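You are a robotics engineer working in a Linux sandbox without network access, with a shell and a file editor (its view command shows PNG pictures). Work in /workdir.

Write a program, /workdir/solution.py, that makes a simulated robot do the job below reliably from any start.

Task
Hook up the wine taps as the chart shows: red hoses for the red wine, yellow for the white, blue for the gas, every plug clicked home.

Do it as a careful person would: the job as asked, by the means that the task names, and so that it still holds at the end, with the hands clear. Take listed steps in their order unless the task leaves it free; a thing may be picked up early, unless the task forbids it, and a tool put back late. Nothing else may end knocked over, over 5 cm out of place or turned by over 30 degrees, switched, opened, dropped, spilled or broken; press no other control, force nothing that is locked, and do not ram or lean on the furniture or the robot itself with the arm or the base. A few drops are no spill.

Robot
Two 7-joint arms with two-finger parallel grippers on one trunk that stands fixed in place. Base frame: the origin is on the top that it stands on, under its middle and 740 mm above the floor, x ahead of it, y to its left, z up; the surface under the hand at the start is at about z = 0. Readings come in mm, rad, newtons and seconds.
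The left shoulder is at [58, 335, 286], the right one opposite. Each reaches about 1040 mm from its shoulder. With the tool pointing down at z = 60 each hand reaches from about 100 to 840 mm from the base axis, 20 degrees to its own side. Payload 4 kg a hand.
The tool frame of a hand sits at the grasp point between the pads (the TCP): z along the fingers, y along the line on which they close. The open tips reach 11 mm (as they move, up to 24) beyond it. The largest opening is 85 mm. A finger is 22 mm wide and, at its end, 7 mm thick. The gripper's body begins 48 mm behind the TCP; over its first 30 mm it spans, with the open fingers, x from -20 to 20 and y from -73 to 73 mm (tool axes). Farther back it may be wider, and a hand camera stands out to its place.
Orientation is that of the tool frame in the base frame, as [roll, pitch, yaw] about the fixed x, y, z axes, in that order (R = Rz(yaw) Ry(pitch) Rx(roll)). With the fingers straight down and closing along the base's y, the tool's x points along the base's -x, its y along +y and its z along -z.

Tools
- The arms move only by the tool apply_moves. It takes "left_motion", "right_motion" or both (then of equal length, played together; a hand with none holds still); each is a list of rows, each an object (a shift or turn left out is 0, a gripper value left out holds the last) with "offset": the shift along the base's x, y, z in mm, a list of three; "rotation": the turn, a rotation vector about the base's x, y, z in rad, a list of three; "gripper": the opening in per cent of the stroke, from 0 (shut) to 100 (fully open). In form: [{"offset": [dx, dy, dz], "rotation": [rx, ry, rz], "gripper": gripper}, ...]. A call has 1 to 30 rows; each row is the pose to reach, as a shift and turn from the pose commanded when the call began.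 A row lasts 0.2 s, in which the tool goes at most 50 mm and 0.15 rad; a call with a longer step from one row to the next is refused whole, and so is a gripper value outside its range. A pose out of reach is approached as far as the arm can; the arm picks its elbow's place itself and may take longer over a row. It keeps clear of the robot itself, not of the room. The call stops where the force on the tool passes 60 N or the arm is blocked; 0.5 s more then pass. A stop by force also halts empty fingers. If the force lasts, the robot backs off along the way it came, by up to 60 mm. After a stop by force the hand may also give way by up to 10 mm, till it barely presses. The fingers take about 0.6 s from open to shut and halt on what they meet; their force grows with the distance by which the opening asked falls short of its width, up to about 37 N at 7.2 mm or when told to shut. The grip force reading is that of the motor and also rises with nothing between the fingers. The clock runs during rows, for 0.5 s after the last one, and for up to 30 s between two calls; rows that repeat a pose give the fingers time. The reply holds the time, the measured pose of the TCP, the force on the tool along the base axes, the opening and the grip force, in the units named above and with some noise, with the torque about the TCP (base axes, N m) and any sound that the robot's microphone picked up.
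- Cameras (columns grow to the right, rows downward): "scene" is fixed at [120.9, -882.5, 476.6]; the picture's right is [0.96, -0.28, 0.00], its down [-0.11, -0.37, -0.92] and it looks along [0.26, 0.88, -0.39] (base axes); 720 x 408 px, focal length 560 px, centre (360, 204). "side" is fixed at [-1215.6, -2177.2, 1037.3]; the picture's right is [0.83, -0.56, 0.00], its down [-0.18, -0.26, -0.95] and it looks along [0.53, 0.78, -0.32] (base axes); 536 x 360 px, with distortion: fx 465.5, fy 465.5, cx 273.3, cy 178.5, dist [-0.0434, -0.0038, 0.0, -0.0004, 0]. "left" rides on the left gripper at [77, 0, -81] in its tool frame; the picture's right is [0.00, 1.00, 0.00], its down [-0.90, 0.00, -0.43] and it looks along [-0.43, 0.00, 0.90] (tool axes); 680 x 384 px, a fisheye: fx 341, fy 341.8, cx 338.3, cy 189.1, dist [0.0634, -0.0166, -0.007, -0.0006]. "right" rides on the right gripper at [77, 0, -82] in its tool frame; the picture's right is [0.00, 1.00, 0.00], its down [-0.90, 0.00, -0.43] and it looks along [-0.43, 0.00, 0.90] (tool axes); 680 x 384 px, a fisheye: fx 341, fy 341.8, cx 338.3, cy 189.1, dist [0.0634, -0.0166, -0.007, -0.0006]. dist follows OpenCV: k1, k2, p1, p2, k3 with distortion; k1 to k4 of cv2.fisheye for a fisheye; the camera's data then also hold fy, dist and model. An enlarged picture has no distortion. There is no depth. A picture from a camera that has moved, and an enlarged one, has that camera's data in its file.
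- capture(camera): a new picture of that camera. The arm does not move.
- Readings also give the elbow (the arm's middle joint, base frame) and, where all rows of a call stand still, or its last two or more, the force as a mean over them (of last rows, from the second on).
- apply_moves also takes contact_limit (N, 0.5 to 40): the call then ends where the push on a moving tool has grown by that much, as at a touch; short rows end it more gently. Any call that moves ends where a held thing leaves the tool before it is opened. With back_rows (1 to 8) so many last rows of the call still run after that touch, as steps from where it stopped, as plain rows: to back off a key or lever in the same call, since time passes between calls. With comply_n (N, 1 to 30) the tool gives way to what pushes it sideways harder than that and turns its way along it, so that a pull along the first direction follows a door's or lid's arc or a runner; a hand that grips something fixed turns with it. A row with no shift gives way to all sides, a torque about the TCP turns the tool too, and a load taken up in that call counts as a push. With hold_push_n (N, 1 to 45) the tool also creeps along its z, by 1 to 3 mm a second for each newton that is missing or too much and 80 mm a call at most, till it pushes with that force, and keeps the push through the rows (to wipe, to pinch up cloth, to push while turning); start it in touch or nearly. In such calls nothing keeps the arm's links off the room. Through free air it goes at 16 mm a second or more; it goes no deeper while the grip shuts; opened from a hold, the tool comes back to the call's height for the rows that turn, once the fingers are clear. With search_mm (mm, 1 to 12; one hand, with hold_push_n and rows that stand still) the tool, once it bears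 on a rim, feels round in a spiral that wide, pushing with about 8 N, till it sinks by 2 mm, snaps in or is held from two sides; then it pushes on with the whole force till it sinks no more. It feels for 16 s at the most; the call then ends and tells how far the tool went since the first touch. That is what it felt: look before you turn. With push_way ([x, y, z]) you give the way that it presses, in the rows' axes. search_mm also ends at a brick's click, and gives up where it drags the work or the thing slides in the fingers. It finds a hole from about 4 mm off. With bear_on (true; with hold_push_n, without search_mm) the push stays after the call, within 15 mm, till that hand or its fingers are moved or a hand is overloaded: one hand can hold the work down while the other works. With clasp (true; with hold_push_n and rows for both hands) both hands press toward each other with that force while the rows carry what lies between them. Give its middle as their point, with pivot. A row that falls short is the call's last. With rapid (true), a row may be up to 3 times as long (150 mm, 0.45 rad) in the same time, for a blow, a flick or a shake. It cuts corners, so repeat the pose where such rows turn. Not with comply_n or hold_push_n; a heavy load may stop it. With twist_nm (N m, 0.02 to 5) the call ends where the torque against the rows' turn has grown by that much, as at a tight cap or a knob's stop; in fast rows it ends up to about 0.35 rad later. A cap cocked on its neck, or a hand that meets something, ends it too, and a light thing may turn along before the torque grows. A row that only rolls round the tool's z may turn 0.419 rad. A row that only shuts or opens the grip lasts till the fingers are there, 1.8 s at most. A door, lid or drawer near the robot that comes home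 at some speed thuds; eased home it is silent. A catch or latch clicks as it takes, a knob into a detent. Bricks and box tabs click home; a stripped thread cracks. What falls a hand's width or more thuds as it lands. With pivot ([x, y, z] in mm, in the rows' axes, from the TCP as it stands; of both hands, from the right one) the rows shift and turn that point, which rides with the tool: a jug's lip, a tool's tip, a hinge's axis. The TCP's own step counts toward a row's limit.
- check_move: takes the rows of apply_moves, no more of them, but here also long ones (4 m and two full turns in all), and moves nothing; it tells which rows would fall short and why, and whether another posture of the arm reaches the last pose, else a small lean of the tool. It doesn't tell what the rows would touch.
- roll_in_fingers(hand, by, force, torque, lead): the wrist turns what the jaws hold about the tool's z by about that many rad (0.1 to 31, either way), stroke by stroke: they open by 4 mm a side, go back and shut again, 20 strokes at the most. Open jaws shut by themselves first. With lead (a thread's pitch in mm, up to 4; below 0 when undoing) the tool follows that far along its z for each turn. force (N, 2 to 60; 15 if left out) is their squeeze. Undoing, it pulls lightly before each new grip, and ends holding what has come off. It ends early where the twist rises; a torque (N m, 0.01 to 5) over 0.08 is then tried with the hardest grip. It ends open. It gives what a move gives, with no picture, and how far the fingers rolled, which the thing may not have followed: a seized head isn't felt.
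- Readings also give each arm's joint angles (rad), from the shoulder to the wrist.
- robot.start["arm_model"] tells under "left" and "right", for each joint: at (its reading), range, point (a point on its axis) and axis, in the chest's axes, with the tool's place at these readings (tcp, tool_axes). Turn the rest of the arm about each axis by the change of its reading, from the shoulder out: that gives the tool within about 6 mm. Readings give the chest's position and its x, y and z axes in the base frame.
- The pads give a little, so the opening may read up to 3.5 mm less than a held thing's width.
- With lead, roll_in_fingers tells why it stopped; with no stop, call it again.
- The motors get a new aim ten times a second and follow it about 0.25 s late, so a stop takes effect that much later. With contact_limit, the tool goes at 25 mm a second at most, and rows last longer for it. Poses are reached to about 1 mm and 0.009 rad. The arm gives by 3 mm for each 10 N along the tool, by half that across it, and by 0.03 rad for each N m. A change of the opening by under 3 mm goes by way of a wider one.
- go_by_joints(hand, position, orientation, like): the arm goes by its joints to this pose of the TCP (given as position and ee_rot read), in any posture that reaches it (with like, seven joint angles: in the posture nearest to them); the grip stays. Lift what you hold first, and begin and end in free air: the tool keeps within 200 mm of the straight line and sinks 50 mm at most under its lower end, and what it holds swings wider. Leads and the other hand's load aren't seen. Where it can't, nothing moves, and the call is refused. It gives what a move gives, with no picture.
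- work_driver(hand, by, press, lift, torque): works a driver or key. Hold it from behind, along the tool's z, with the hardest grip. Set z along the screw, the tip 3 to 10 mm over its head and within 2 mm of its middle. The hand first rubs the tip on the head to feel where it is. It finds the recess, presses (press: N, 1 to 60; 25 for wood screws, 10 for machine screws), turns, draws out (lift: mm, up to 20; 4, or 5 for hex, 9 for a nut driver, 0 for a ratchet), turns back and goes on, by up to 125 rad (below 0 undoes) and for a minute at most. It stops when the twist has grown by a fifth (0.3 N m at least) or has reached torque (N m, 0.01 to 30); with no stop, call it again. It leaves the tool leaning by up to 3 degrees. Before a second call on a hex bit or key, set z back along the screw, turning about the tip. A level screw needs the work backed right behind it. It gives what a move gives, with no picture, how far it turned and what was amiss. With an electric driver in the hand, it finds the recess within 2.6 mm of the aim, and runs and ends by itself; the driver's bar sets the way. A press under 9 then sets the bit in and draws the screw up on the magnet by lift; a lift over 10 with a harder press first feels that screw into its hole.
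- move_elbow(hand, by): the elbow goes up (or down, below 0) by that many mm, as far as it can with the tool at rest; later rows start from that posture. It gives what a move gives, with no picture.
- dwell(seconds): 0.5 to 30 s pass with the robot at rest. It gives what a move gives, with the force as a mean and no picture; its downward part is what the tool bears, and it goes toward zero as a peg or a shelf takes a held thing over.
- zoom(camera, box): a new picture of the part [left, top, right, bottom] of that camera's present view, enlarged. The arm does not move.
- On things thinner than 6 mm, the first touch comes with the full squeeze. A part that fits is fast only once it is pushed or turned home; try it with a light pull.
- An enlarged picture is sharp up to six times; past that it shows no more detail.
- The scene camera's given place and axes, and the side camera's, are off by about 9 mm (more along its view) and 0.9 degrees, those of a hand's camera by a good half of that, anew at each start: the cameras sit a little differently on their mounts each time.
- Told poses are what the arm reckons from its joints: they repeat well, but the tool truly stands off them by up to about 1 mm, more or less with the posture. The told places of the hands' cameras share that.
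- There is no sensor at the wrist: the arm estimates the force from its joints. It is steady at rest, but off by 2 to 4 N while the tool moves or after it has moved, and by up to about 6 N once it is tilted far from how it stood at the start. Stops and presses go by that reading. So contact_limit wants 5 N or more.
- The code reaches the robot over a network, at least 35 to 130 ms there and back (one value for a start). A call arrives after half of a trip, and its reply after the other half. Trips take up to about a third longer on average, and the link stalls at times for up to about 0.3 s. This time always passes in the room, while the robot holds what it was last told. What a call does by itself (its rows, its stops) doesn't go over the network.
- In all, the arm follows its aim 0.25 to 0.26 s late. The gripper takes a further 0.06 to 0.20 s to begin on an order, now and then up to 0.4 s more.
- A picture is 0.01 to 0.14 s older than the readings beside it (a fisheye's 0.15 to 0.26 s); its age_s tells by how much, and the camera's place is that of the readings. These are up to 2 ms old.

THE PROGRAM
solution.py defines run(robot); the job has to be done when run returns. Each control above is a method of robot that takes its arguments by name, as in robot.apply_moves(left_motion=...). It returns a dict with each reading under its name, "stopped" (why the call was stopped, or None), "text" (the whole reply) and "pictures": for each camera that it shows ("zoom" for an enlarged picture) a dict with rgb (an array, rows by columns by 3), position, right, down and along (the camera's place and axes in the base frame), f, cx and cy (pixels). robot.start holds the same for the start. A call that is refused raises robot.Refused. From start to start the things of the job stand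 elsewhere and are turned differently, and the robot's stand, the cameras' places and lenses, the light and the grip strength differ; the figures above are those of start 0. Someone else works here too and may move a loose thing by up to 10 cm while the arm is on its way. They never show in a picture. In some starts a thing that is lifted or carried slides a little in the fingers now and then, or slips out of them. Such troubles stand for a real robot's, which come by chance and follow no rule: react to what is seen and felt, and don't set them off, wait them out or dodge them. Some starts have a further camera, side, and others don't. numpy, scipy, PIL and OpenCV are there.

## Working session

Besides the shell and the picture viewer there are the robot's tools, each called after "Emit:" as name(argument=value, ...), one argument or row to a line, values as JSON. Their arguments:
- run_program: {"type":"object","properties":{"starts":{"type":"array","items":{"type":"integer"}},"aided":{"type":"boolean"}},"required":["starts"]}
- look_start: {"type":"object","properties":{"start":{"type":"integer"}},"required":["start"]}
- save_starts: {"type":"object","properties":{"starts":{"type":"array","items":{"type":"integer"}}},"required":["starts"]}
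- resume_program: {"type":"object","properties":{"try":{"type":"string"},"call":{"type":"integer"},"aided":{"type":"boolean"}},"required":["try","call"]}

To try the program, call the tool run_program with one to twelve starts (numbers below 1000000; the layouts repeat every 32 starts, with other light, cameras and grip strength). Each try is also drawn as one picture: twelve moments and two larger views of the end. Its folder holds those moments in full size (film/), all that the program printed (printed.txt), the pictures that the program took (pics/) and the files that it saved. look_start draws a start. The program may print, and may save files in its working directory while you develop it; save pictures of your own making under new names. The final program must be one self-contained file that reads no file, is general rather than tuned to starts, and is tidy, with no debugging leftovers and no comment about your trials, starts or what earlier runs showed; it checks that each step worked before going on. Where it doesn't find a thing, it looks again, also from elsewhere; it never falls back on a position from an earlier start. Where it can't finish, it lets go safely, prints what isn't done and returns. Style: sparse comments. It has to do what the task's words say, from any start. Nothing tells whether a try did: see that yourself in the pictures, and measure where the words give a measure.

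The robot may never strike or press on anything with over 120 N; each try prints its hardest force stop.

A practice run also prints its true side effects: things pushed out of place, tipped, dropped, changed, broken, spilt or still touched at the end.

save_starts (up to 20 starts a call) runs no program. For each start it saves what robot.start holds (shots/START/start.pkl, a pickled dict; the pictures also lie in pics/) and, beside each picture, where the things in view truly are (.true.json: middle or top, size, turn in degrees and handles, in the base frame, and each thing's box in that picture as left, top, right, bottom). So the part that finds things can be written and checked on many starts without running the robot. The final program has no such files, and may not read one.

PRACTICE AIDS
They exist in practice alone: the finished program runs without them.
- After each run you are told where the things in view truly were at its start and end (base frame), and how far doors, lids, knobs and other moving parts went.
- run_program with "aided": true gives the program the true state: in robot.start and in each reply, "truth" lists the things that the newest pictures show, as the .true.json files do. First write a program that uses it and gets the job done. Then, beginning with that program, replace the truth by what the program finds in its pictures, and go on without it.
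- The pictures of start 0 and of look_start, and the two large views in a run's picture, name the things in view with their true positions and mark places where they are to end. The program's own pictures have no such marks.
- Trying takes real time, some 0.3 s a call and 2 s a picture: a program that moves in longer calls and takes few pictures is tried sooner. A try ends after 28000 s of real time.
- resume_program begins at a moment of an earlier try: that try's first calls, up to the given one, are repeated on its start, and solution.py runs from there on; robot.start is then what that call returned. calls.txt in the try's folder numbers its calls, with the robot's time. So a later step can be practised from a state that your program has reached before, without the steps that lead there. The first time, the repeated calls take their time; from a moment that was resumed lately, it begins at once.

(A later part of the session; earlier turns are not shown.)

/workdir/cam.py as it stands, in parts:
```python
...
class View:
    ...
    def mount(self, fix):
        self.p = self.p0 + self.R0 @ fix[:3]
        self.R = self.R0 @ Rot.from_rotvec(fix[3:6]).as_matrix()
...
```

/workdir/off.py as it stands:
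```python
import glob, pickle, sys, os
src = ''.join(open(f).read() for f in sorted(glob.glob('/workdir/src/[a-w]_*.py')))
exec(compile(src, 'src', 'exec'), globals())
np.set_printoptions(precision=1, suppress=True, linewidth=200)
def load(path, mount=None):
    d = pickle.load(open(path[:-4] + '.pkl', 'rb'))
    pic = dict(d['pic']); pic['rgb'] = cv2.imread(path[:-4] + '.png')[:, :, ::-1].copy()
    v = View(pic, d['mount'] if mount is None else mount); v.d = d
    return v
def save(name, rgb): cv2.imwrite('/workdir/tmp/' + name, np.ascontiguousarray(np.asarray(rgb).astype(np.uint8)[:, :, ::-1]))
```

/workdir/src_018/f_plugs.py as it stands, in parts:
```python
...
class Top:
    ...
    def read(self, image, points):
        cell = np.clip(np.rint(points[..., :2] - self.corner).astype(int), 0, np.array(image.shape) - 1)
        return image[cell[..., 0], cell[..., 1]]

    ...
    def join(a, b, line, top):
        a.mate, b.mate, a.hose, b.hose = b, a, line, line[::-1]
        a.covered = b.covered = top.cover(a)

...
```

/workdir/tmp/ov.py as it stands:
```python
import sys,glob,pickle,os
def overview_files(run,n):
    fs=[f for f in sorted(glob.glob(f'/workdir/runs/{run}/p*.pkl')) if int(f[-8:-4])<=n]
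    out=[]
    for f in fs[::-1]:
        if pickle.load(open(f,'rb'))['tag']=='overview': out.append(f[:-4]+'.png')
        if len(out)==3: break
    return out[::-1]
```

```bash
cd /workdir; python3 - <<'E'
import json,glob
for s in range(32):
    seen={}
    for f in glob.glob(f'shots/{s}/pics/*.true.json'):
        for t in json.load(open(f))['things']:
            if 'hose' not in t['name'] and 'plug' not in t['name']:
                seen[(t['name'],tuple(t.get('centre',t.get('top',[]))))]=t.get('yaw'),t.get('size')
    print(s, ' | '.join(f'{k[0]} {k[1]} {v[0]} {v[1] if s==0 else ""}' for k,v in sorted(seen.items()) if 'box' in k[0] or s==0))
E
for r in runs/01[5-8]_*; do echo -n "$r: "; grep -hE "ring |CONNECT.* [01] \[" $r/log.txt | sed -E 's/ +/ /g' | awk '/CONNECT/{s=$(NF-3)} /ring/{printf "[s%s yaw %s sh %s] ", s, $(NF-1), $NF}'; echo; done
```

```text
0 white wine box (483.0, 211.0, 110.0) -89.0 [100.0, 165.0, 220.0]
1 red wine box (498.0, 385.0, 110.0) -90.0 
2 white wine box (488.0, 207.0, 110.0) -89.0 
3 white wine box (493.0, 221.0, 110.0) -87.0 
4 white wine box (490.0, 213.0, 110.0) -92.0 
5 white wine box (487.0, 217.0, 110.0) -90.0 
6 white wine box (497.0, 170.0, 110.0) -90.0 
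7 white wine box (495.0, 218.0, 110.0) -94.0 
8 white wine box (498.0, 320.0, 110.0) -90.0 
9 white wine box (448.0, 220.0, 110.0) -90.0 
10 red wine box (498.0, 385.0, 110.0) -90.0 
11 white wine box (497.0, 120.0, 110.0) -90.0 
12 white wine box (493.0, 102.0, 110.0) -90.0 
13 red wine box (498.0, 385.0, 110.0) -90.0 
14 white wine box (496.0, 215.0, 110.0) -88.0 
15 white wine box (497.0, 170.0, 110.0) -90.0 
16 white wine box (497.0, 170.0, 110.0) -90.0 
17 red wine box (497.0, 385.0, 110.0) -90.0 
18 white wine box (494.0, 115.0, 110.0) -88.0 
19 white wine box (488.0, 216.0, 110.0) -92.0 
20 white wine box (487.0, 221.0, 110.0) -93.0 
21 white wine box (496.0, 205.0, 110.0) -93.0 
22 white wine box (498.0, 220.0, 110.0) -90.0 
23 white wine box (493.0, 207.0, 110.0) -93.0 
24 white wine box (498.0, 270.0, 110.0) -90.0 
25 red wine box (498.0, 435.0, 110.0) -90.0 
26 white wine box (498.0, 270.0, 110.0) -90.0 
27 white wine box (498.0, 220.0, 110.0) -90.0 
28 white wine box (494.0, 207.0, 110.0) -88.0 
29 white wine box (498.0, 220.0, 110.0) -90.0 
30 white wine box (486.0, 205.0, 110.0) -95.0 
31 white wine box (497.0, 170.0, 110.0) -90.0 
runs/015_start1: 
runs/015_start11: [s0 yaw -0.1 sh 1.0] 
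runs/015_start13: [s1 yaw 0.1 sh 1.0] [s0 yaw 0.1 sh 1.0] 
runs/015_start17: [s1 yaw 4.4 sh 1.0] [s0 yaw -0.0 sh 1.0] 
runs/015_start2: [s1 yaw 1.3 sh 1.0] [s0 yaw 2.4 sh 0.64] 
runs/015_start24: [s1 yaw 0.2 sh 0.67] [s0 yaw 2.9 sh 1.0] 
runs/015_start3: [s0 yaw 5.0 sh 1.0] [s1 yaw 3.2 sh 0.9] 
runs/015_start6: [s1 yaw 0.0 sh 1.0] [s0 yaw 0.6 sh 0.72] 
runs/015_start7: [s1 yaw -4.0 sh 1.0] [s0 yaw 6.6 sh 1.0] 
runs/015_start8: [s1 yaw 0.1 sh 1.0] [s0 yaw 7.3 sh 1.0] 
runs/016_start8: 
runs/017_start32: [s1 yaw 0.4 sh 0.71] [s0 yaw -0.1 sh 0.83] 
runs/017_start33: [s1 yaw -1.8 sh 1.0] [s0 yaw -0.0 sh 1.0] 
runs/017_start37: [s1 yaw -0.4 sh 1.0] [s0 yaw 0.4 sh 0.66] 
runs/017_start40: [s1 yaw -0.1 sh 0.92] [s0 yaw 7.2 sh 1.0] 
runs/017_start42: [s0 yaw -0.0 sh 1.0] [s1 yaw -0.0 sh 1.0] 
runs/017_start43: [s1 yaw 0.1 sh 0.94] [s0 yaw 0.0 sh 1.0] 
runs/017_start46: [s1 yaw 1.6 sh 1.0] [s0 yaw -0.2 sh 0.68] 
runs/017_start47: [s0 yaw 0.1 sh 1.0] [s1 yaw 0.1 sh 1.0] 
runs/017_start50: [s0 yaw 0.9 sh 1.0] [s1 yaw 1.8 sh 0.81] 
runs/017_start52: [s1 yaw -3.2 sh 1.0] [s0 yaw 1.2 sh 1.0] 
runs/017_start53: [s1 yaw -2.7 sh 1.0] [s0 yaw 0.0 sh 0.64] 
runs/017_start54: [s0 yaw -0.0 sh 1.0] [s1 yaw -0.1 sh 0.67] 
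runs/018_start36: [s1 yaw -1.8 sh 1.0] [s0 yaw 0.0 sh 1.0] 
runs/018_start41: [s1 yaw 0.1 sh 1.0] [s0 yaw 0.0 sh 1.0] 
runs/018_start57: [s1 yaw 0.1 sh 1.0] [s0 yaw 0.1 sh 1.0] 
runs/018_start58: [s1 yaw 0.1 sh 1.0] [s0 yaw 0.1 sh 1.0] 
runs/018_start59: [s1 yaw 0.1 sh 1.0] [s0 yaw 7.8 sh 0.56] 
runs/018_start60: [s1 yaw 2.2 sh 1.0] [s0 yaw 0.3 sh 0.54] 
runs/018_start61: [s1 yaw 0.0 sh 1.0] [s0 yaw 7.0 sh 0.66] 
runs/018_start62: [s1 yaw -5.4 sh 1.0] [s0 yaw 0.1 sh 0.67] 
runs/018_start63: [s0 yaw -0.1 sh 0.9] [s1 yaw -0.1 sh 1.0] 
runs/018_start69: [s1 yaw -0.3 sh 1.0] [s0 yaw 4.3 sh 0.6] 
runs/018_start75: [s0 yaw 0.1 sh 1.0] [s1 yaw 0.1 sh 1.0] 
runs/018_start86: [s0 yaw -0.2 sh 1.0] [s1 yaw -0.2 sh 1.0] 
```

```bash
cd /workdir; sed -n '/^  \[17[0-9]\]/,/^  \[27[0-9]\]/p' runs/018_start58/log.txt | grep -v choice | cut -c1-230 | head -70; grep -E "^\[(18[5-9]|19[0-9]|20[0-9])\]" runs/018_start58/calls_full.txt | cut -c1-330; cat tmp/t25.py
```

```text
  [177] red [320.  40.   8.]3 [323. 124.   8.]-3 [339. 362.   8.]-12 [363. 464.   8.]-2 0-1:4,375* 2-3:4,370*
  [177] yellow [346. 181.   8.]-10 [328.  83.   8.]-9 0-1:6,375*
  [177] blue [401. -48.  45.]0 [ 352. -315.    8.]-38 0-1:5,425*
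  [177] CONNECT blue [ 352.  -315.2    8.4] 9 [0. 0. 0.]
  [179] way left 25 0 0 0.23
  [186] fit [ 352.  -315.2    8.4] -38 -> (array([ 351.4, -314. ,    8.6]), np.float64(-36.6), np.float64(-0.7)) 0.96
  [188] down -0.1
  [191] held
  [197] aimed
  [198] t=315.6 apply_moves the left tool went since the first touch: [8.5, 1.5, 1.1] | stopped in row 5 (left hand): it sank and bears again, or is held from two sides; the commanded pose is now the measured one
  [198] pushed [-4.2  3.2 -3.6] False
  [205] aimed
  [206] t=331.9 apply_moves the left tool went since the first touch: [8.0, 4.2, -4.8] | stopped in row 5 (left hand): it sank and bears again, or is held from two sides; the commanded pose is now the measured one
  [206] pushed [ -5.1   3.3 -10.3] False
  [213] aimed
  [214] t=349.3 apply_moves the left tool went since the first touch: [8.5, 3.4, -4.6] | stopped in row 5 (left hand): it sank and bears again, or is held from two sides; the commanded pose is now the measured one
  [214] pushed [-2.8  2.9 -5.6] False
  [218] aimed
  [219] t=370.7 apply_moves the left tool went since the first touch: [0.1, -0.6, 6.0]
  [219] pushed [-8.9 -1.4  8.4] False
  [225] aimed
  [226] t=387.9 apply_moves the left tool went since the first touch: [7.1, 4.7, 1.1] | stopped in row 5 (left hand): it sank and bears again, or is held from two sides; the commanded pose is now the measured one
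  [226] pushed [-3.5  3.1 -6.6] False
Setback: the plug did not click home
  [229] SETBACK the plug did not click home
  [234] inspect 7 False None
  [235] inspect 8 True -0.25
  [236] inspect 9 False None
  [239] inspect 3 False None
  [240] inspect 4 False None
  [241] inspect 5 True -0.25
  [242] inspect 6 True -0.25
  [245] inspect 0 False None
  [247] inspect 1 False None
  [249] inspect 2 False None
  [258] red [321.  40.   8.]3 [323. 125.   8.]-3 [339. 362.   8.]-12 [362. 460.   8.]-11 0-1:6,380* 2-3:5,370*
  [258] yellow [328.  83.   8.]-9 [346. 181.   8.]-10 0-1:6,375*
  [258] blue [401. -48.  45.]0 [ 350. -311.    8.]-37 0-1:5,425*
  [258] CONNECT blue [ 349.5 -311.1    8.4] 9 [0. 0. 0.]
  [259] way left 25 0 0 0.23
  [266] fit [ 349.5 -311.1    8.4] -37 -> (array([ 348.6, -309.8,    8.6]), np.float64(-35.7), np.float64(-0.8)) 0.96
  [270] down 0.2
[185] t=296.8 dwell None  
[186] t=296.8 zoom left box=[243, 39, 455, 251] 
[187] t=298.3 apply_moves left  p=[343.3, -308.3, 45.6] rpy=[3.138, 0.426, 2.501] F=[-1.2, 1.1, 1.1] w=22.8 g=0.1 q=[1.281, 0.965, 0.044, 1.283, 0.393, 0.579, 2.224] 
[188] t=299.7 apply_moves left contact_limit=9 p=[343.6, -308.6, 27.6] rpy=[3.138, 0.426, 2.501] F=[-1.9, 1.1, 0.6] w=22.8 g=0.1 q=[1.285, 0.995, 0.051, 1.286, 0.401, 0.548, 2.208] 
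[189] t=300.9 apply_moves left  p=[343.6, -308.7, 28.4] rpy=[3.138, 0.426, 2.501] F=[-1.3, 2.0, 0.6] w=16.7 g=20.6 q=[1.283, 0.993, 0.049, 1.286, 0.401, 0.55, 2.208] 
[190] t=301.9 dwell None  
[191] t=301.9 zoom left box=[271, 166, 433, 328] 
[192] t=305.4 apply_moves left contact_limit=10 p=[339.9, -308.1, 90.2] rpy=[3.138, 0.426, 2.501] F=[-2.1, 1.9, 0.8] w=16.7 g=21.0 q=[1.267, 0.899, 0.007, 1.265, 0.398, 0.667, 2.241] 
[193] t=307.7 apply_moves left contact_limit=10 p=[361.8, -343.0, 89.6] rpy=[3.135, 0.443, 3.138] F=[-1.8, 1.4, 0.9] w=16.7 g=21.3 q=[1.379, 1.187, 0.211, 0.627, 0.248, 1.232, 1.763] 
[194] t=309.3 apply_moves left contact_limit=10 p=[361.9, -342.7, 64.5] rpy=[3.14, 0.435, 3.14] F=[-0.7, 1.8, 0.4] w=16.7 g=20.8 q=[1.377, 1.208, 0.206, 0.656, 0.248, 1.182, 1.747] 
[195] t=310.8 apply_moves left  p=[373.9, -342.4, 62.7] rpy=[3.138, 0.482, 3.136] F=[-1.5, 1.2, 1.4] w=16.7 g=20.8 q=[1.386, 1.216, 0.229, 0.668, 0.274, 1.155, 1.73] 
[196] t=311.9 dwell None  
[197] t=311.9 zoom left box=[268, 170, 432, 334] 
[198] t=315.6 apply_moves left hold_push_n=20 search_mm=6 p=[387.7, -340.1, 61.3] rpy=[3.117, 0.424, -3.141] F=[-0.4, 2.7, 2.0] w=16.7 g=21.1 q=[1.326, 1.257, 0.19, 0.546, 0.244, 1.25, 1.794] the left tool went since the first touch: [8.5, 1.5, 1.1] | stopped in row 5 (left hand): it sank and bears again, or is held from two sid
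[199] t=317.4 apply_moves left  p=[360.9, -343.4, 65.1] rpy=[3.136, 0.44, 3.14] F=[-0.4, 2.4, 0.3] w=16.7 g=20.9 q=[1.377, 1.211, 0.197, 0.648, 0.26, 1.192, 1.74] 
[200] t=318.3 apply_moves left  p=[371.7, -342.2, 58.4] rpy=[3.135, 0.572, -3.142] F=[-0.2, 1.5, 0.1] w=16.7 g=20.1 q=[1.442, 1.223, 0.278, 0.719, 0.335, 1.114, 1.644] 
[201] t=319.9 apply_moves left  p=[371.7, -343.7, 58.6] rpy=[3.136, 0.571, -3.141] F=[-0.1, 1.7, 0.8] w=16.7 g=20.4 q=[1.44, 1.227, 0.276, 0.71, 0.335, 1.117, 1.648] 
[202] t=321.4 apply_moves left  p=[372.8, -342.9, 59.6] rpy=[3.136, 0.571, -3.14] F=[-0.4, 1.6, -0.3] w=16.7 g=21.2 q=[1.438, 1.223, 0.274, 0.714, 0.335, 1.117, 1.648] 
[203] t=322.1 apply_moves left  p=[371.8, -343.5, 59.6] rpy=[3.136, 0.571, -3.141] F=[-1.5, 1.8, -0.6] w=16.7 g=20.9 q=[1.44, 1.225, 0.274, 0.71, 0.335, 1.119, 1.648] 
[204] t=323.2 dwell None  
[205] t=323.2 zoom left box=[270, 175, 434, 339] 
[206] t=331.9 apply_moves left hold_push_n=20 search_mm=6 p=[385.6, -340.1, 53.9] rpy=[3.105, 0.487, 3.131] F=[-1.4, 1.2, 0.7] w=16.7 g=20.6 q=[1.361, 1.264, 0.211, 0.588, 0.297, 1.213, 1.744] the left tool went since the first touch: [8.0, 4.2, -4.8] | stopped in row 5 (left hand): it sank and bears again, or is held from two s
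[207] t=333.4 apply_moves left  p=[361.2, -342.5, 64.7] rpy=[3.142, 0.442, -3.137] F=[-0.1, 2.1, 0.5] w=16.7 g=21.2 q=[1.374, 1.204, 0.183, 0.665, 0.278, 1.178, 1.726] 
[208] t=334.4 apply_moves left  p=[374.8, -342.8, 65.2] rpy=[3.14, 0.4, -3.14] F=[-2.3, 2.4, 0.6] w=16.7 g=20.3 q=[1.326, 1.227, 0.154, 0.592, 0.253, 1.222, 1.782] 
[209] t=335.1 apply_moves left  p=[376.8, -342.9, 65.8] rpy=[3.14, 0.4, -3.14] F=[-1.3, 1.6, -0.2] w=16.7 g=20.7 q=[1.323, 1.229, 0.154, 0.586, 0.253, 1.225, 1.785] 
exec(open('/workdir/off.py').read()); exec(open('/workdir/tmp/ov.py').read()); import re
ims=[]
for a in sys.argv[1:]:
    run,*sel=a.split(':')
    for l in open(f'runs/{run}/log.txt'):
        m=re.match(r'\s*\[(\d+)\] (SHIFT|CONNECT) (\w+) \[([^\]]*)\] (.*)',l)
        if not m: continue
        n=int(m[1])
        if (sel and not int(sel[0])<=n<=int(sel[1])) or (not sel and m[2]!='SHIFT'): continue
        c=np.array(m[4].split(),float); y0=c[1]
        vs=[load(f) for f in overview_files(run,n)]; ys=np.array([v.p[1] for v in vs])
        x,y=np.meshgrid(np.arange(440,140,-1.),np.arange(y0+160,y0-160,-1.),indexing='ij'); P=np.dstack([x,y,np.full_like(y,8.5)])
        v=vs[abs(ys-y0).argmin()]; im=np.ascontiguousarray(v.sample(P)); px=lambda p:(int(y0+160-p[1]),int(440-p[0]))
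        cv2.putText(im,f'{run[9:]}:{n} {m[2][0]}',(5,292),0,.6,(255,255,255),2); cv2.circle(im,px(c),16,(0,255,0),1)
        if m[2]=='SHIFT':
            g=re.findall(r'\[([^\]]*)\]',m[5]); d=np.array(g[-1].split(),float); s=np.array(g[0].split(),float) if len(g)>1 else c
            cv2.arrowedLine(im,px(s),px(s+d),(0,255,255),1)
        ims.append(im)
while len(ims)%6: ims.append(ims[0]*0)
save('m.png',np.vstack([np.hstack(ims[i:i+6]) for i in range(0,len(ims),6)]))
```

```bash
cd /workdir; grep -E "pushed|CONNECT" runs/018_start58/log.txt | cut -c1-200; python3 - <<'E'
import cv2,numpy as np,glob,re
L=open('runs/018_start58/log.txt').read()
ns=[int(x) for x in re.findall(r'\[(\d+)\] (?:held|aimed)',L) if 150<int(x)<300]
print(ns)
ims=[]
for n in ns:
    im=cv2.resize(cv2.imread(f'runs/018_start58/p{n:04d}.png'),(380,380)); cv2.putText(im,str(n),(5,25),0,.8,(255,255,255),2); ims.append(im)
while len(ims)%5: ims.append(ims[0]*0)
cv2.imwrite('tmp/m.png',np.vstack([np.hstack(ims[i:i+5]) for i in range(0,len(ims),5)]))
E
```

```text
  [69] CONNECT yellow [295.8 -33.3   8.4] 5 [0. 0. 0.]
  [92] pushed [ 0.4  2.8 -0.3] True
  [104] CONNECT yellow [ 345.2 -131.9    8.4] 8 [0. 0. 0.]
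  [128] pushed [ 0.7  2.5 -0.2] True
  [140] CONNECT blue [ 353.8 -183.     8.4] 6 [0. 0. 0.]
  [165] pushed [0.6 2.8 0.1] True
  [177] CONNECT blue [ 352.  -315.2    8.4] 9 [0. 0. 0.]
  [198] pushed [-4.2  3.2 -3.6] False
  [206] pushed [ -5.1   3.3 -10.3] False
  [214] pushed [-2.8  2.9 -5.6] False
  [219] pushed [-8.9 -1.4  8.4] False
  [226] pushed [-3.5  3.1 -6.6] False
  [258] CONNECT blue [ 349.5 -311.1    8.4] 9 [0. 0. 0.]
  [283] pushed [ 1.1  2.8 -0.6] True
  [295] CONNECT red [320.5  40.4   8.4] 7 [0. 0. 0.]
  [317] pushed [ 0.   2.5 -0.2] True
  [329] CONNECT red [297.   93.2   8.4] 4 [0. 0. 0.]
  [353] pushed [ 1.7  2.8 -1.3] True
  [365] CONNECT yellow [346.1 180.8   8.4] 1 [0. 0. 0.]
  [397] pushed [ 1.   2.4 -0.3] True
  [409] CONNECT yellow [319.4 103.    8.4] 3 [0. 0. 0.]
  [430] pushed [ 2.1  2.4 -0.1] True
  [466] CONNECT red [292.4 299.4   8.4] 2 [0. 0. 0.]
  [487] pushed [ 2.3  2.3 -0.1] True
  [499] CONNECT red [331.1 349.2   8.4] 0 [0. 0. 0.]
  [522] pushed [ 1.4  2.6 -0.3] True
[155, 164, 191, 197, 205, 213, 218, 225, 273, 282]
```

View /workdir/tmp/m.png

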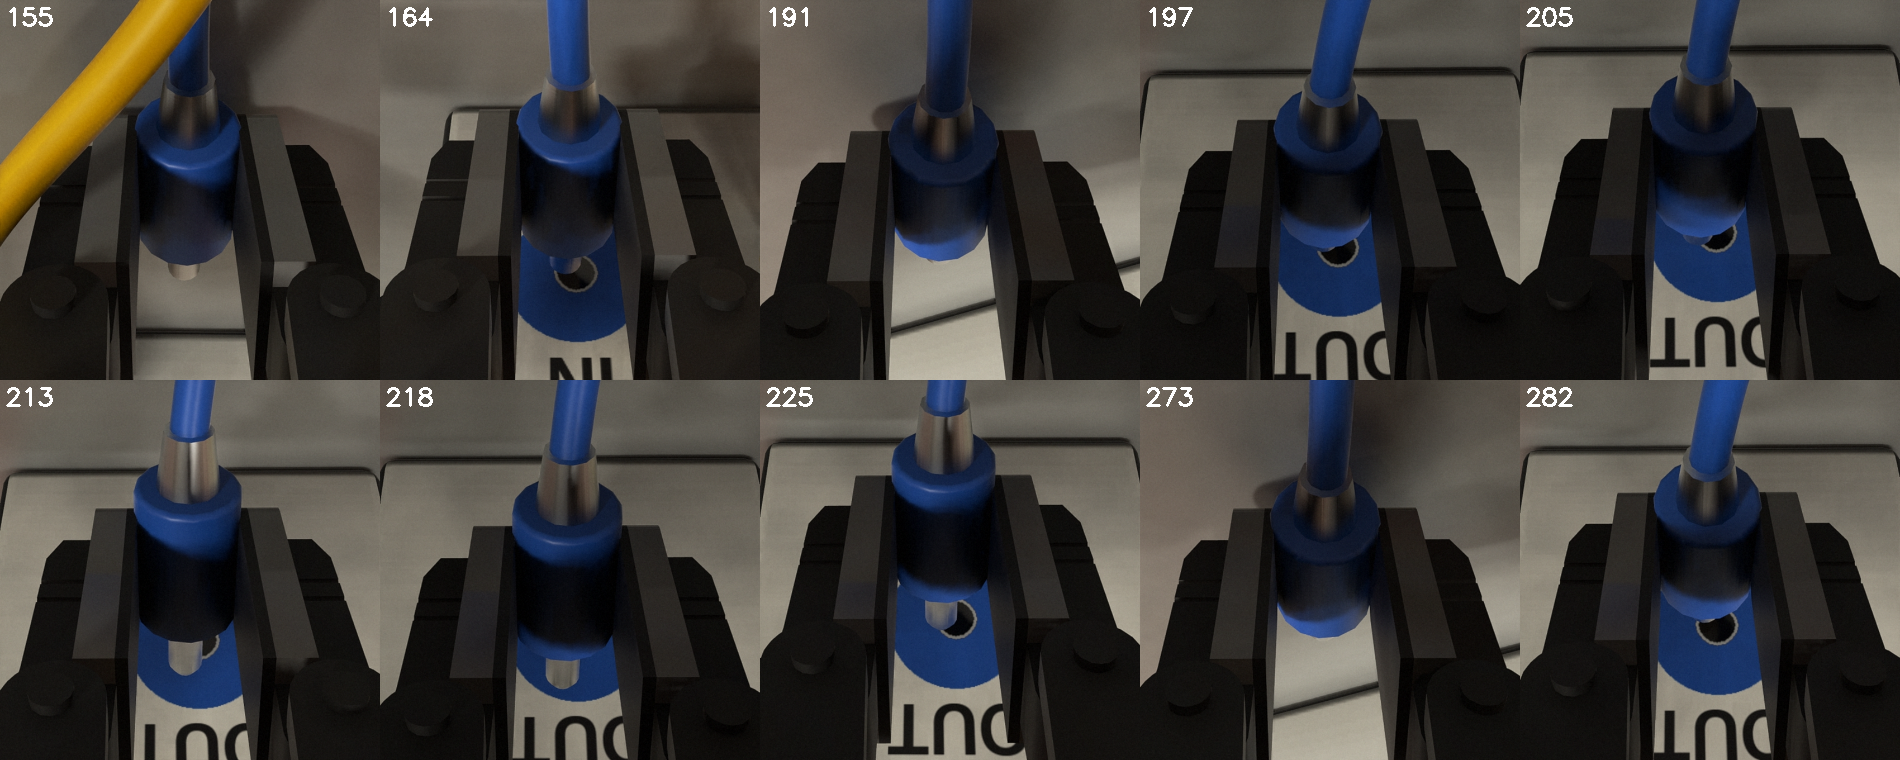

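```bash
cd /workdir; python3 - <<'E'
import glob,re,numpy as np
np.set_printoptions(precision=1,suppress=True,linewidth=200)
for r in sorted(glob.glob('runs/01[78]_*')):
    hand=None; out={'left':[],'right':[]}; fails=0; cal={}
    for l in open(r+'/log.txt'):
        m=re.search(r'way (left|right)',l)
        if m: hand=m[1]
        m=re.search(r'pushed \[([^\]]*)\] (\w+)',l)
        if m:
            if m[2]=='True': out[hand].append(np.array(m[1].split(),float))
            else: fails+=1
        m=re.search(r'calibrated (\w+) \[([^\]]*)\]',l)
        if m: cal[m[1]]=m[2]
    print(r[5:],'fails',fails,' '.join(f"{h[0]} n={len(v)} mean={np.mean(v,0)} sdy={np.std(v,0)[1]:.1f} mount[{cal[h]}]" for h,v in out.items() if v))
E
```

```text
017_start32 fails 0 l n=7 mean=[ 2.9 -0.7  0. ] sdy=0.3 mount[ 4.4 -2.5 -9.4  0.2  0.2 -0. ] r n=3 mean=[ 1.3 -0.1 -0.1] sdy=0.1 mount[ 4.4  0.  10.3  0.3  0.2  0.5]
017_start33 fails 0 l n=4 mean=[-1.1 -1.5 -0. ] sdy=0.2 mount[0.2 2.8 0.4 0.1 0.5 0.1] r n=6 mean=[ 0.5 -1.3  0.2] sdy=0.1 mount[-4.3  2.4  7.6  0.5 -0.1 -0.2]
017_start37 fails 2 l n=6 mean=[ 0.5 -1.1 -0. ] sdy=0.2 mount[-4.  -0.8 -0.3  0.4  0.2  0.2] r n=4 mean=[ 1.9 -1.3 -0. ] sdy=0.2 mount[-1.  -0.2  8.5  0.2  0.5  0.1]
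017_start40 fails 0 l n=4 mean=[ 2.1  2.1 -0.1] sdy=0.2 mount[ 1.4  2.7  2.1  0.4  0.  -0.1] r n=6 mean=[ 1.   1.9 -0.2] sdy=0.3 mount[-1.1  3.2 -5.1 -0.2 -0.2  0.4]
017_start42 fails 0 l n=5 mean=[-0.4 -0.6 -0.1] sdy=0.2 mount[-1.5  2.3  2.   0.1 -0.  -0.7] r n=5 mean=[ 0.8 -0.3  0.1] sdy=0.2 mount[ 0.7 -1.9  6.6  0.5  0.1 -0. ]
017_start43 fails 0 l n=9 mean=[ 0.4 -0.8 -0.2] sdy=0.2 mount[-2.3 -3.4 -0.6 -0.3  0.2  0.3] r n=1 mean=[-1.2 -1.   0.9] sdy=0.0 mount[-4.7  4.3 -2.2 -0.2  0.4 -0.3]
017_start46 fails 1 l n=6 mean=[ 2.6  1.  -0.2] sdy=0.2 mount[-1.6 -1.9  7.  -0.4  0.3  0. ] r n=4 mean=[ 1.3  1.4 -0.3] sdy=0.5 mount[ 3.5 -0.6 -0.8 -0.  -0.6 -0.1]
017_start47 fails 0 l n=6 mean=[1.7 0.  0.2] sdy=0.0 mount[-4.3 -2.5  3.2  0.4  0.6  0.1] r n=4 mean=[ 0.7  0.4 -0. ] sdy=0.2 mount[ 0.3  1.3 -1.6 -0.1  0.4 -0.1]
017_start50 fails 0 l n=6 mean=[-1.5 -0.9  0.1] sdy=0.2 mount[-1.1  3.   5.  -0.2  0.6 -0.1] r n=4 mean=[ 0.6 -0.5  0.1] sdy=0.3 mount[-1.3 -0.3 -3.1  0.1  0.1  0.8]
017_start52 fails 0 l n=5 mean=[ 1.8 -0.1 -0.1] sdy=0.2 mount[ 3.4 -1.8  6.3  0.8 -0.3 -0.2] r n=5 mean=[ 1.1  0.1 -0. ] sdy=0.1 mount[-4.9  0.9 -3.5  0.   0.1 -0.4]
017_start53 fails 0 l n=6 mean=[ 0.6 -0.3  0.1] sdy=0.2 mount[-1.1 -2.1 -2.   0.6  0.  -0.4] r n=4 mean=[ 0.9 -0.9 -0.1] sdy=0.1 mount[-2.8 -4.8  2.5 -0.   0.2  0.1]
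017_start54 fails 0 l n=6 mean=[ 2.5  3.  -0. ] sdy=0.3 mount[-0.1  1.9 -1.2  0.8  0.2 -0.3] r n=4 mean=[ 1.   1.1 -0.2] sdy=0.2 mount[ 6.7 -0.5  9.  -0.4 -0.1  0.3]
018_start36 fails 0 l n=6 mean=[-1.2 -1.  -0.1] sdy=0.1 mount[ 0.5 -1.1 -4.3 -0.   0.4  0.4] r n=4 mean=[ 0.5 -0.6  0.4] sdy=0.2 mount[-3.4 -3.3  2.   0.1  0.3  0.3]
018_start41 fails 0 l n=6 mean=[-0.1 -1.7 -0.3] sdy=0.2 mount[ 1.6  5.6 -3.6  0.5 -0.1  0.4] r n=4 mean=[ 1.4 -1.3 -0.1] sdy=0.2 mount[-0.9  7.3 -4.4 -0.1  0.1 -0. ]
018_start57 fails 0 l n=3 mean=[0.5 0.8 0.1] sdy=0.4 mount[ 2.3 -3.8 -5.7 -0.   0.   0. ] r n=7 mean=[0.9 0.8 0.1] sdy=0.2 mount[-1.1 -3.3 -1.7 -0.2 -0.  -0.1]
018_start58 fails 5 l n=6 mean=[ 0.8  2.7 -0.4] sdy=0.1 mount[-3.8  3.   2.3  0.  -0.1  0.3] r n=4 mean=[ 1.7  2.4 -0.2] sdy=0.1 mount[-3.8 -0.1  3.9  0.1  0.1  0.2]
018_start59 fails 5 l n=6 mean=[-0.1 -1.5 -0.1] sdy=0.4 mount[ 0.1 -2.4  4.  -0.5  0.   0.5] r n=3 mean=[ 1.  -2.  -0.1] sdy=0.3 mount[-0.1 -2.8  3.6 -0.  -0.2 -0.4]
018_start60 fails 0 l n=5 mean=[ 2.2  0.9 -0.1] sdy=0.2 mount[-0.2 -4.4  3.7  0.1  0.5  1.1] r n=5 mean=[ 1.  -0.4  0.1] sdy=1.9 mount[ 2.1 -4.3  2.6  0.1  0.4 -0.4]
018_start61 fails 0 l n=6 mean=[ 0.4 -1.4 -0.1] sdy=0.2 mount[-0.6 -4.3 -0.3 -0.5 -0.  -0.1] r n=4 mean=[ 1.2 -0.8 -0.1] sdy=0.2 mount[-1.9 -1.5 -9.7 -0.1  0.3 -0.3]
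018_start62 fails 0 l n=6 mean=[ 0.3 -2.  -0.5] sdy=0.2 mount[ 1.8 -2.4  0.1 -0.  -0.3  0.2] r n=4 mean=[ 1.6 -1.4 -0.2] sdy=0.2 mount[ 5.   2.3  1.7 -0.  -0.6 -0.3]
018_start63 fails 0 l n=5 mean=[-0.8 -0.6  0. ] sdy=0.5 mount[-4.1  3.6  2.7  0.2  0.6 -0. ] r n=5 mean=[ 0.8 -1.9 -0.2] sdy=0.2 mount[ 5.9  0.4 -7.6  0.3 -0.  -0.2]
018_start69 fails 0 l n=6 mean=[-0.8  0.2 -0. ] sdy=0.1 mount[-1.2  1.9  6.6 -0.3 -0.1  0.3] r n=4 mean=[1.  0.3 0.1] sdy=0.2 mount[ 2.7  0.7  0.5 -0.2 -0.2 -0.2]
018_start75 fails 0 l n=6 mean=[ 1.4 -0.7  0.2] sdy=0.6 mount[ 5.8  1.5  3.1 -0.2  0.3 -0.1] r n=4 mean=[ 0.9 -0.7  0.8] sdy=0.2 mount[ -3.7   5.7 -14.8  -0.4  -0.2   0.1]
018_start86 fails 0 l n=6 mean=[ 0.3  1.6 -0.2] sdy=0.4 mount[ 6.3 -5.5  8.6 -0.2  0.4  0.1] r n=4 mean=[ 1.2  0.7 -0.2] sdy=0.1 mount[-1.5 -0.5 -0.8 -0.3  0.3 -0.1]
```

```bash
cd /workdir; python3 - <<'E'
exec(open('/workdir/off.py').read()); import re
ims=[]
for run in ['018_start58','018_start62','017_start54','018_start69']:
    L=open(f'runs/{run}/log.txt').read()
    ns=[int(x) for x in re.findall(r'\[(\d+)\] ring ',L)]
    if run=='018_start58': ns=[234,236,239]+ns
    for n in ns:
        v=load(f'runs/{run}/p{n:04d}.png')
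        im=cv2.resize(v.rgb,(380,380)); cv2.putText(im,f'{run[9:]}:{n}',(5,25),0,.8,(255,255,255),2); ims.append(im)
while len(ims)%4: ims.append(ims[0]*0)
save('m.png',np.vstack([np.hstack(ims[i:i+4]) for i in range(0,len(ims),4)]))
E
```

```text
(no output)
```

View /workdir/tmp/m.png

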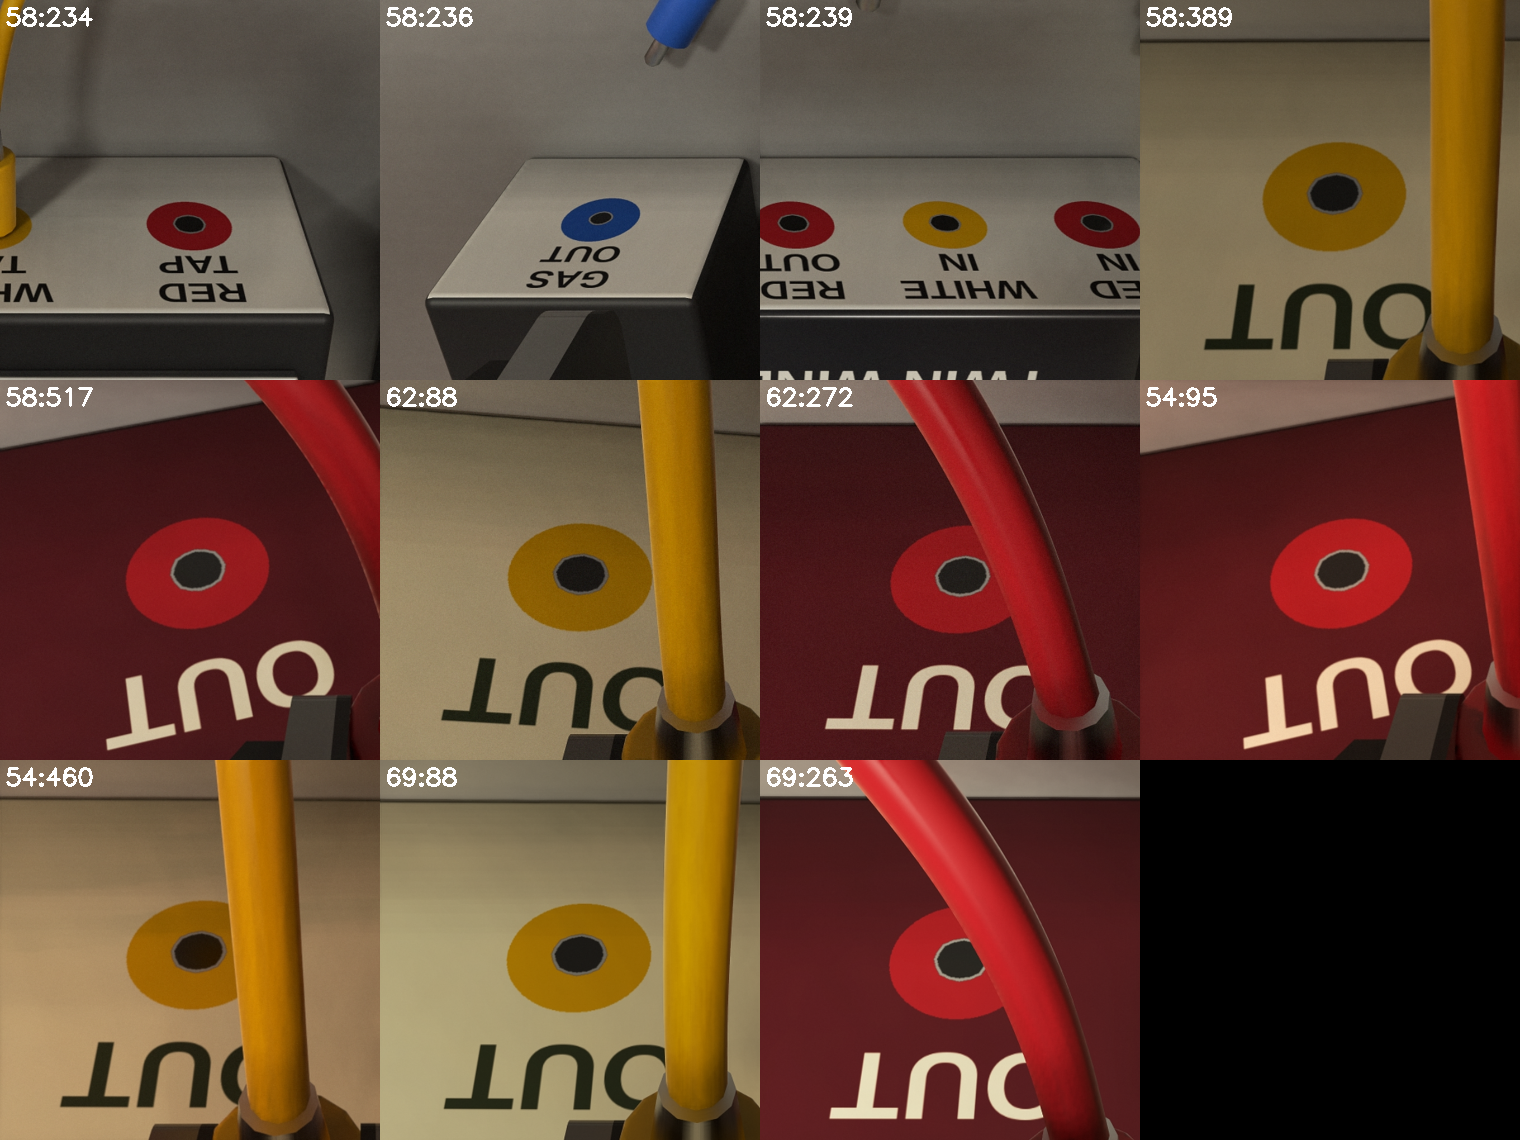

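```bash
cd /workdir; grep -E "SHIFT|CONNECT|SETBACK|CAUGHT|HIDDEN|MOVED|heard: [^s]|False|PRESS|REFUSED|stopped \(|inspect|END" runs/018_start75/log.txt | grep -v choice | cut -c1-170; grep -E "pushed" runs/018_start60/log.txt runs/017_start37/log.txt runs/017_start46/log.txt | cut -c1-100; python3 tmp/t25.py 018_start75:0:2000
```

```text
  [65] CONNECT red [296.8 165.1   8.4] 0 [0. 0. 0.]
  [102] CONNECT red [332.2  85.1   8.4] 2 [0. 0. 0.]
  [113] SETBACK the fingers came down on something
  [124] CONNECT red [331.7  84.3   8.4] 2 [0. 0. 0.]
  [160] CONNECT yellow [344.7 118.5   8.4] 1 [0. 0. 0.]
  [198] SHIFT yellow [340.6 -18.7   8.4] [279.9  12.9   8.4] [-72. -12.   2.]
  [221] SHIFT yellow [257.8 -49.6   8.4] [191.3 112.3   8.4] [ 12.5 -10.6   2. ]
  [246] CONNECT red [219.  -81.7   8.4] 7 [0. 0. 0.]
  [280] CONNECT red [344.3 -84.6   8.4] 4 [0. 0. 0.]
  [317] CONNECT yellow [352.1 -78.8   8.4] 3 [-9.1  7.8  0. ]
  [357] CONNECT yellow [ 324.8 -272.4    8.4] 8 [-11.9  20.9   0. ]
  [399] CONNECT yellow [ 292.8 -189.5    8.4] 5 [0. 0. 0.]
  [433] CONNECT blue [ 315.2 -405.3    8.4] 6 [0. 0. 0.]
  [467] CONNECT blue [ 277.9 -474.7    8.4] 9 [0. 0. 0.]
  [497] inspect 4 True -5.0
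  [498] inspect 5 True -0.25
  [499] inspect 6 True -0.5
  [500] inspect 7 True 0.5
  [501] inspect 8 True -6.0
  [502] inspect 9 True -0.5
  [505] inspect 1 True 0.0
  [506] inspect 2 True -0.25
  [507] inspect 3 True 0.0
  [510] inspect 0 True -0.5
END real 821 cpu 58 calls 511 clock 872.5
runs/018_start60/log.txt:  [92] pushed [ 2.2  1.1 -0.4] True
runs/018_start60/log.txt:  [129] pushed [ 3.9  0.5 -0.4] True
runs/018_start60/log.txt:  [162] pushed [1.8 1.1 0.2] True
runs/018_start60/log.txt:  [221] pushed [ 1.1  0.8 -0.2] True
runs/018_start60/log.txt:  [255] pushed [ 0.7  1.  -0.2] True
runs/018_start60/log.txt:  [319] pushed [2.2 0.9 0.1] True
runs/018_start60/log.txt:  [360] pushed [ 2.3 -4.2  0.8] True
runs/018_start60/log.txt:  [393] pushed [0.2 0.5 0.6] True
runs/018_start60/log.txt:  [426] pushed [ 0.6  0.4 -0.1] True
runs/018_start60/log.txt:  [464] pushed [ 1.3  0.2 -0.4] True
runs/017_start37/log.txt:  [96] pushed [ 2.1 -1.1 -0.1] True
runs/017_start37/log.txt:  [132] pushed [ 1.7 -1.5 -0.1] True
runs/017_start37/log.txt:  [169] pushed [ 0.2 -1.5 -0.2] True
runs/017_start37/log.txt:  [205] pushed [ 3.4 -1.1  0.3] True
runs/017_start37/log.txt:  [242] pushed [ 0.2 -1.2 -0.3] True
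runs/017_start37/log.txt:  [419] pushed [-5.6 -1.1 -4.6] False
runs/017_start37/log.txt:  [425] pushed [-5.1 -0.8 -6.2] False
runs/017_start37/log.txt:  [433] pushed [ 1.  -0.9 -0.7] True
runs/017_start37/log.txt:  [466] pushed [ 1.  -1.3  0.7] True
runs/017_start37/log.txt:  [502] pushed [ 0.3 -0.9  0.3] True
runs/017_start37/log.txt:  [561] pushed [-0.5 -1.3 -0.1] True
runs/017_start37/log.txt:  [666] pushed [ 1.  -1.1  0.1] True
runs/017_start46/log.txt:  [92] pushed [ 2.8  0.7 -0.5] True
runs/017_start46/log.txt:  [151] pushed [-1.4  0.8  1. ] False
runs/017_start46/log.txt:  [158] pushed [ 2.3  1.  -0.3] True
runs/017_start46/log.txt:  [192] pushed [2.5 1.2 0.7] True
runs/017_start46/log.txt:  [226] pushed [ 3.3  0.9 -0.3] True
runs/017_start46/log.txt:  [266] pushed [ 2.5  0.9 -0.1] True
runs/017_start46/log.txt:  [302] pushed [ 2.2  1.3 -0.5] True
runs/017_start46/log.txt:  [342] pushed [ 1.1  0.8 -0.2] True
runs/017_start46/log.txt:  [375] pushed [ 1.6  1.8 -0.2] True
runs/017_start46/log.txt:  [410] pushed [ 1.9  1.9 -0.1] True
runs/017_start46/log.txt:  [477] pushed [ 0.5  1.  -0.9] TrueTraceback (most recent call last):
  File "/workdir/tmp/t25.py", line 20, in <module>
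    save('m.png',np.vstack([np.hstack(ims[i:i+6]) for i in range(0,len(ims),6)]))
                 ~~~~~~~~~^^^^^^^^^^^^^^^^^^^^^^^^^^^^^^^^^^^^^^^^^^^^^^^^^^^^^^
    return _nx.concatenate(arrs, 0, dtype=dtype, casting=casting)
           ~~~~~~~~~~~~~~~^^^^^^^^^^^^^^^^^^^^^^^^^^^^^^^^^^^^^^^
ValueError: all the input array dimensions except for the concatenation axis must match exactly, but along dimension 1, the array at index 0 has size 1920 and the array at index 2 has size 1921
```

View /workdir/tmp/m.png

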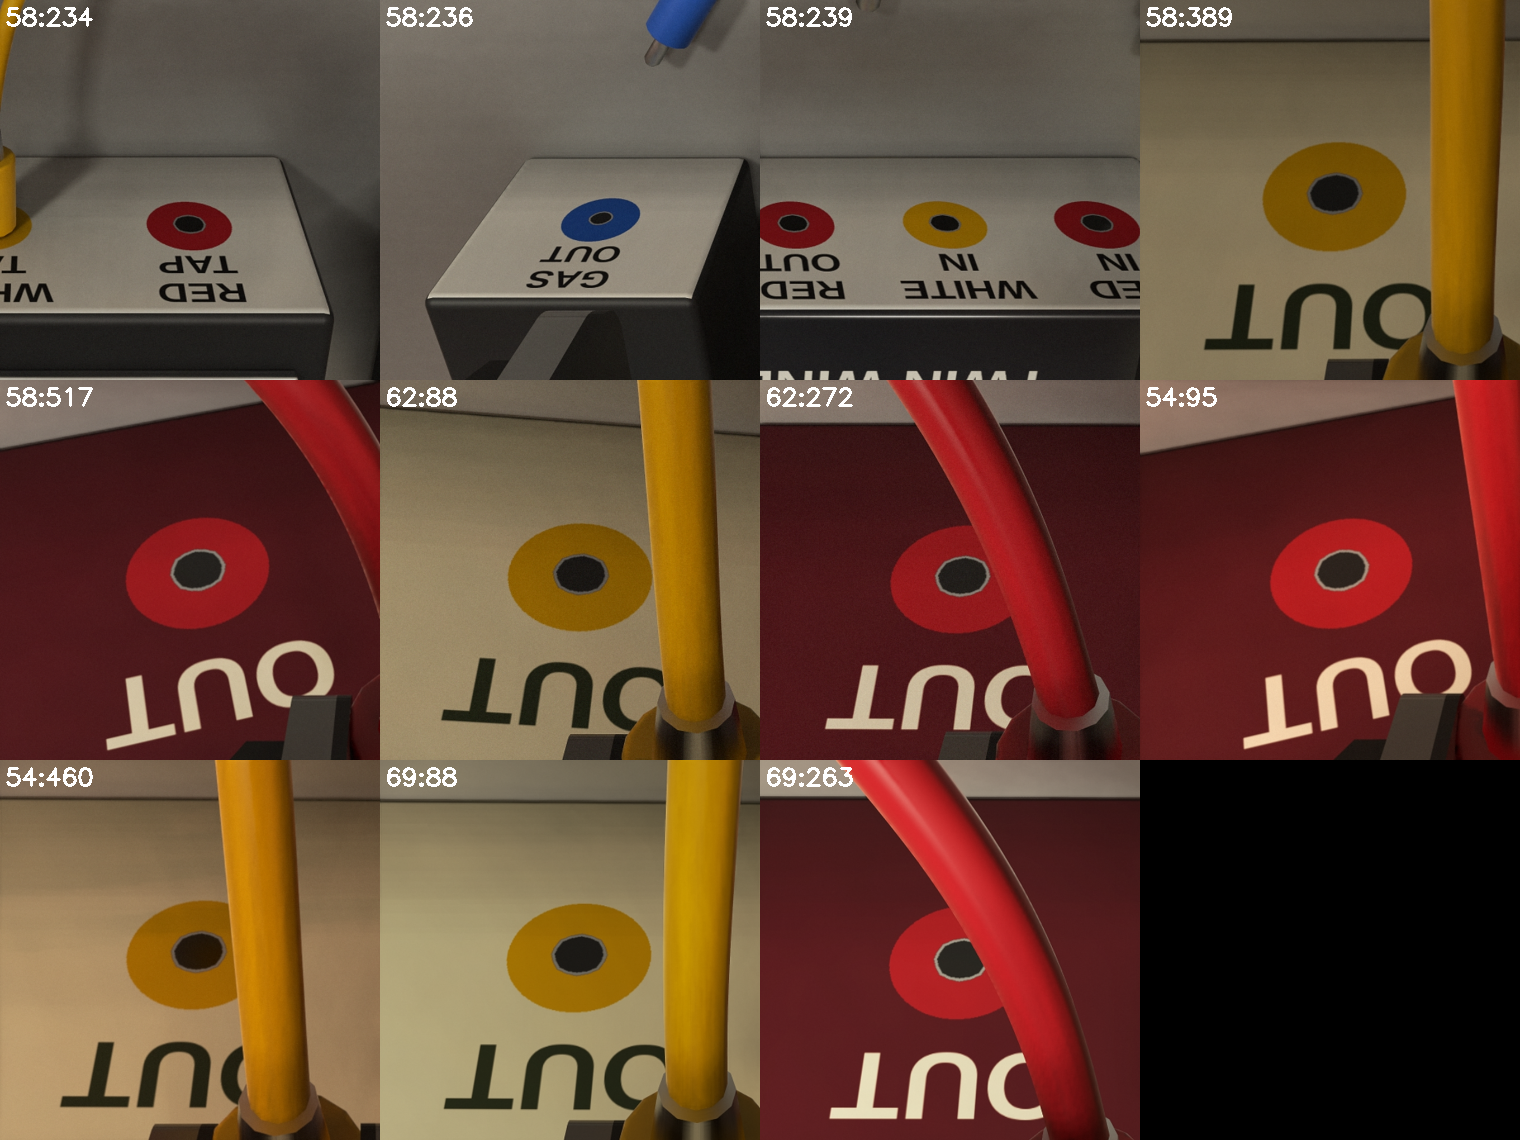

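```bash
cd /workdir; sed -i 's/y0=c\[1\]/y0=round(c[1])/' tmp/t25.py; python3 tmp/t25.py 018_start75:0:2000; cat tmp/t28.py | head -20
```

```text
import sys
a=sys.argv[1:]; sys.argv=sys.argv[:1]
exec(open('/workdir/off.py').read()); exec(open('/workdir/tmp/ov.py').read())
ims=[]
for arg in a:
    run,n=arg.split(':')
    vs=[load(f) for f in overview_files(run,int(n))]
    x,y=np.meshgrid(np.arange(440,110,-1.),np.arange(480,-480,-1.),indexing='ij'); P=np.dstack([x,y,np.full_like(y,8.5)])
    k=abs(y[...,None]-np.array([v.p[1] for v in vs])).argmin(-1); im=np.ascontiguousarray(np.choose(k[...,None],[v.sample(P) for v in vs]))
    cv2.putText(im,arg,(5,320),0,.6,(255,255,255),2); ims.append(im)
if len(ims)%2: ims.append(ims[0]*0)
save('m.png',np.vstack([np.hstack(ims[i:i+2]) for i in range(0,len(ims),2)]))
```

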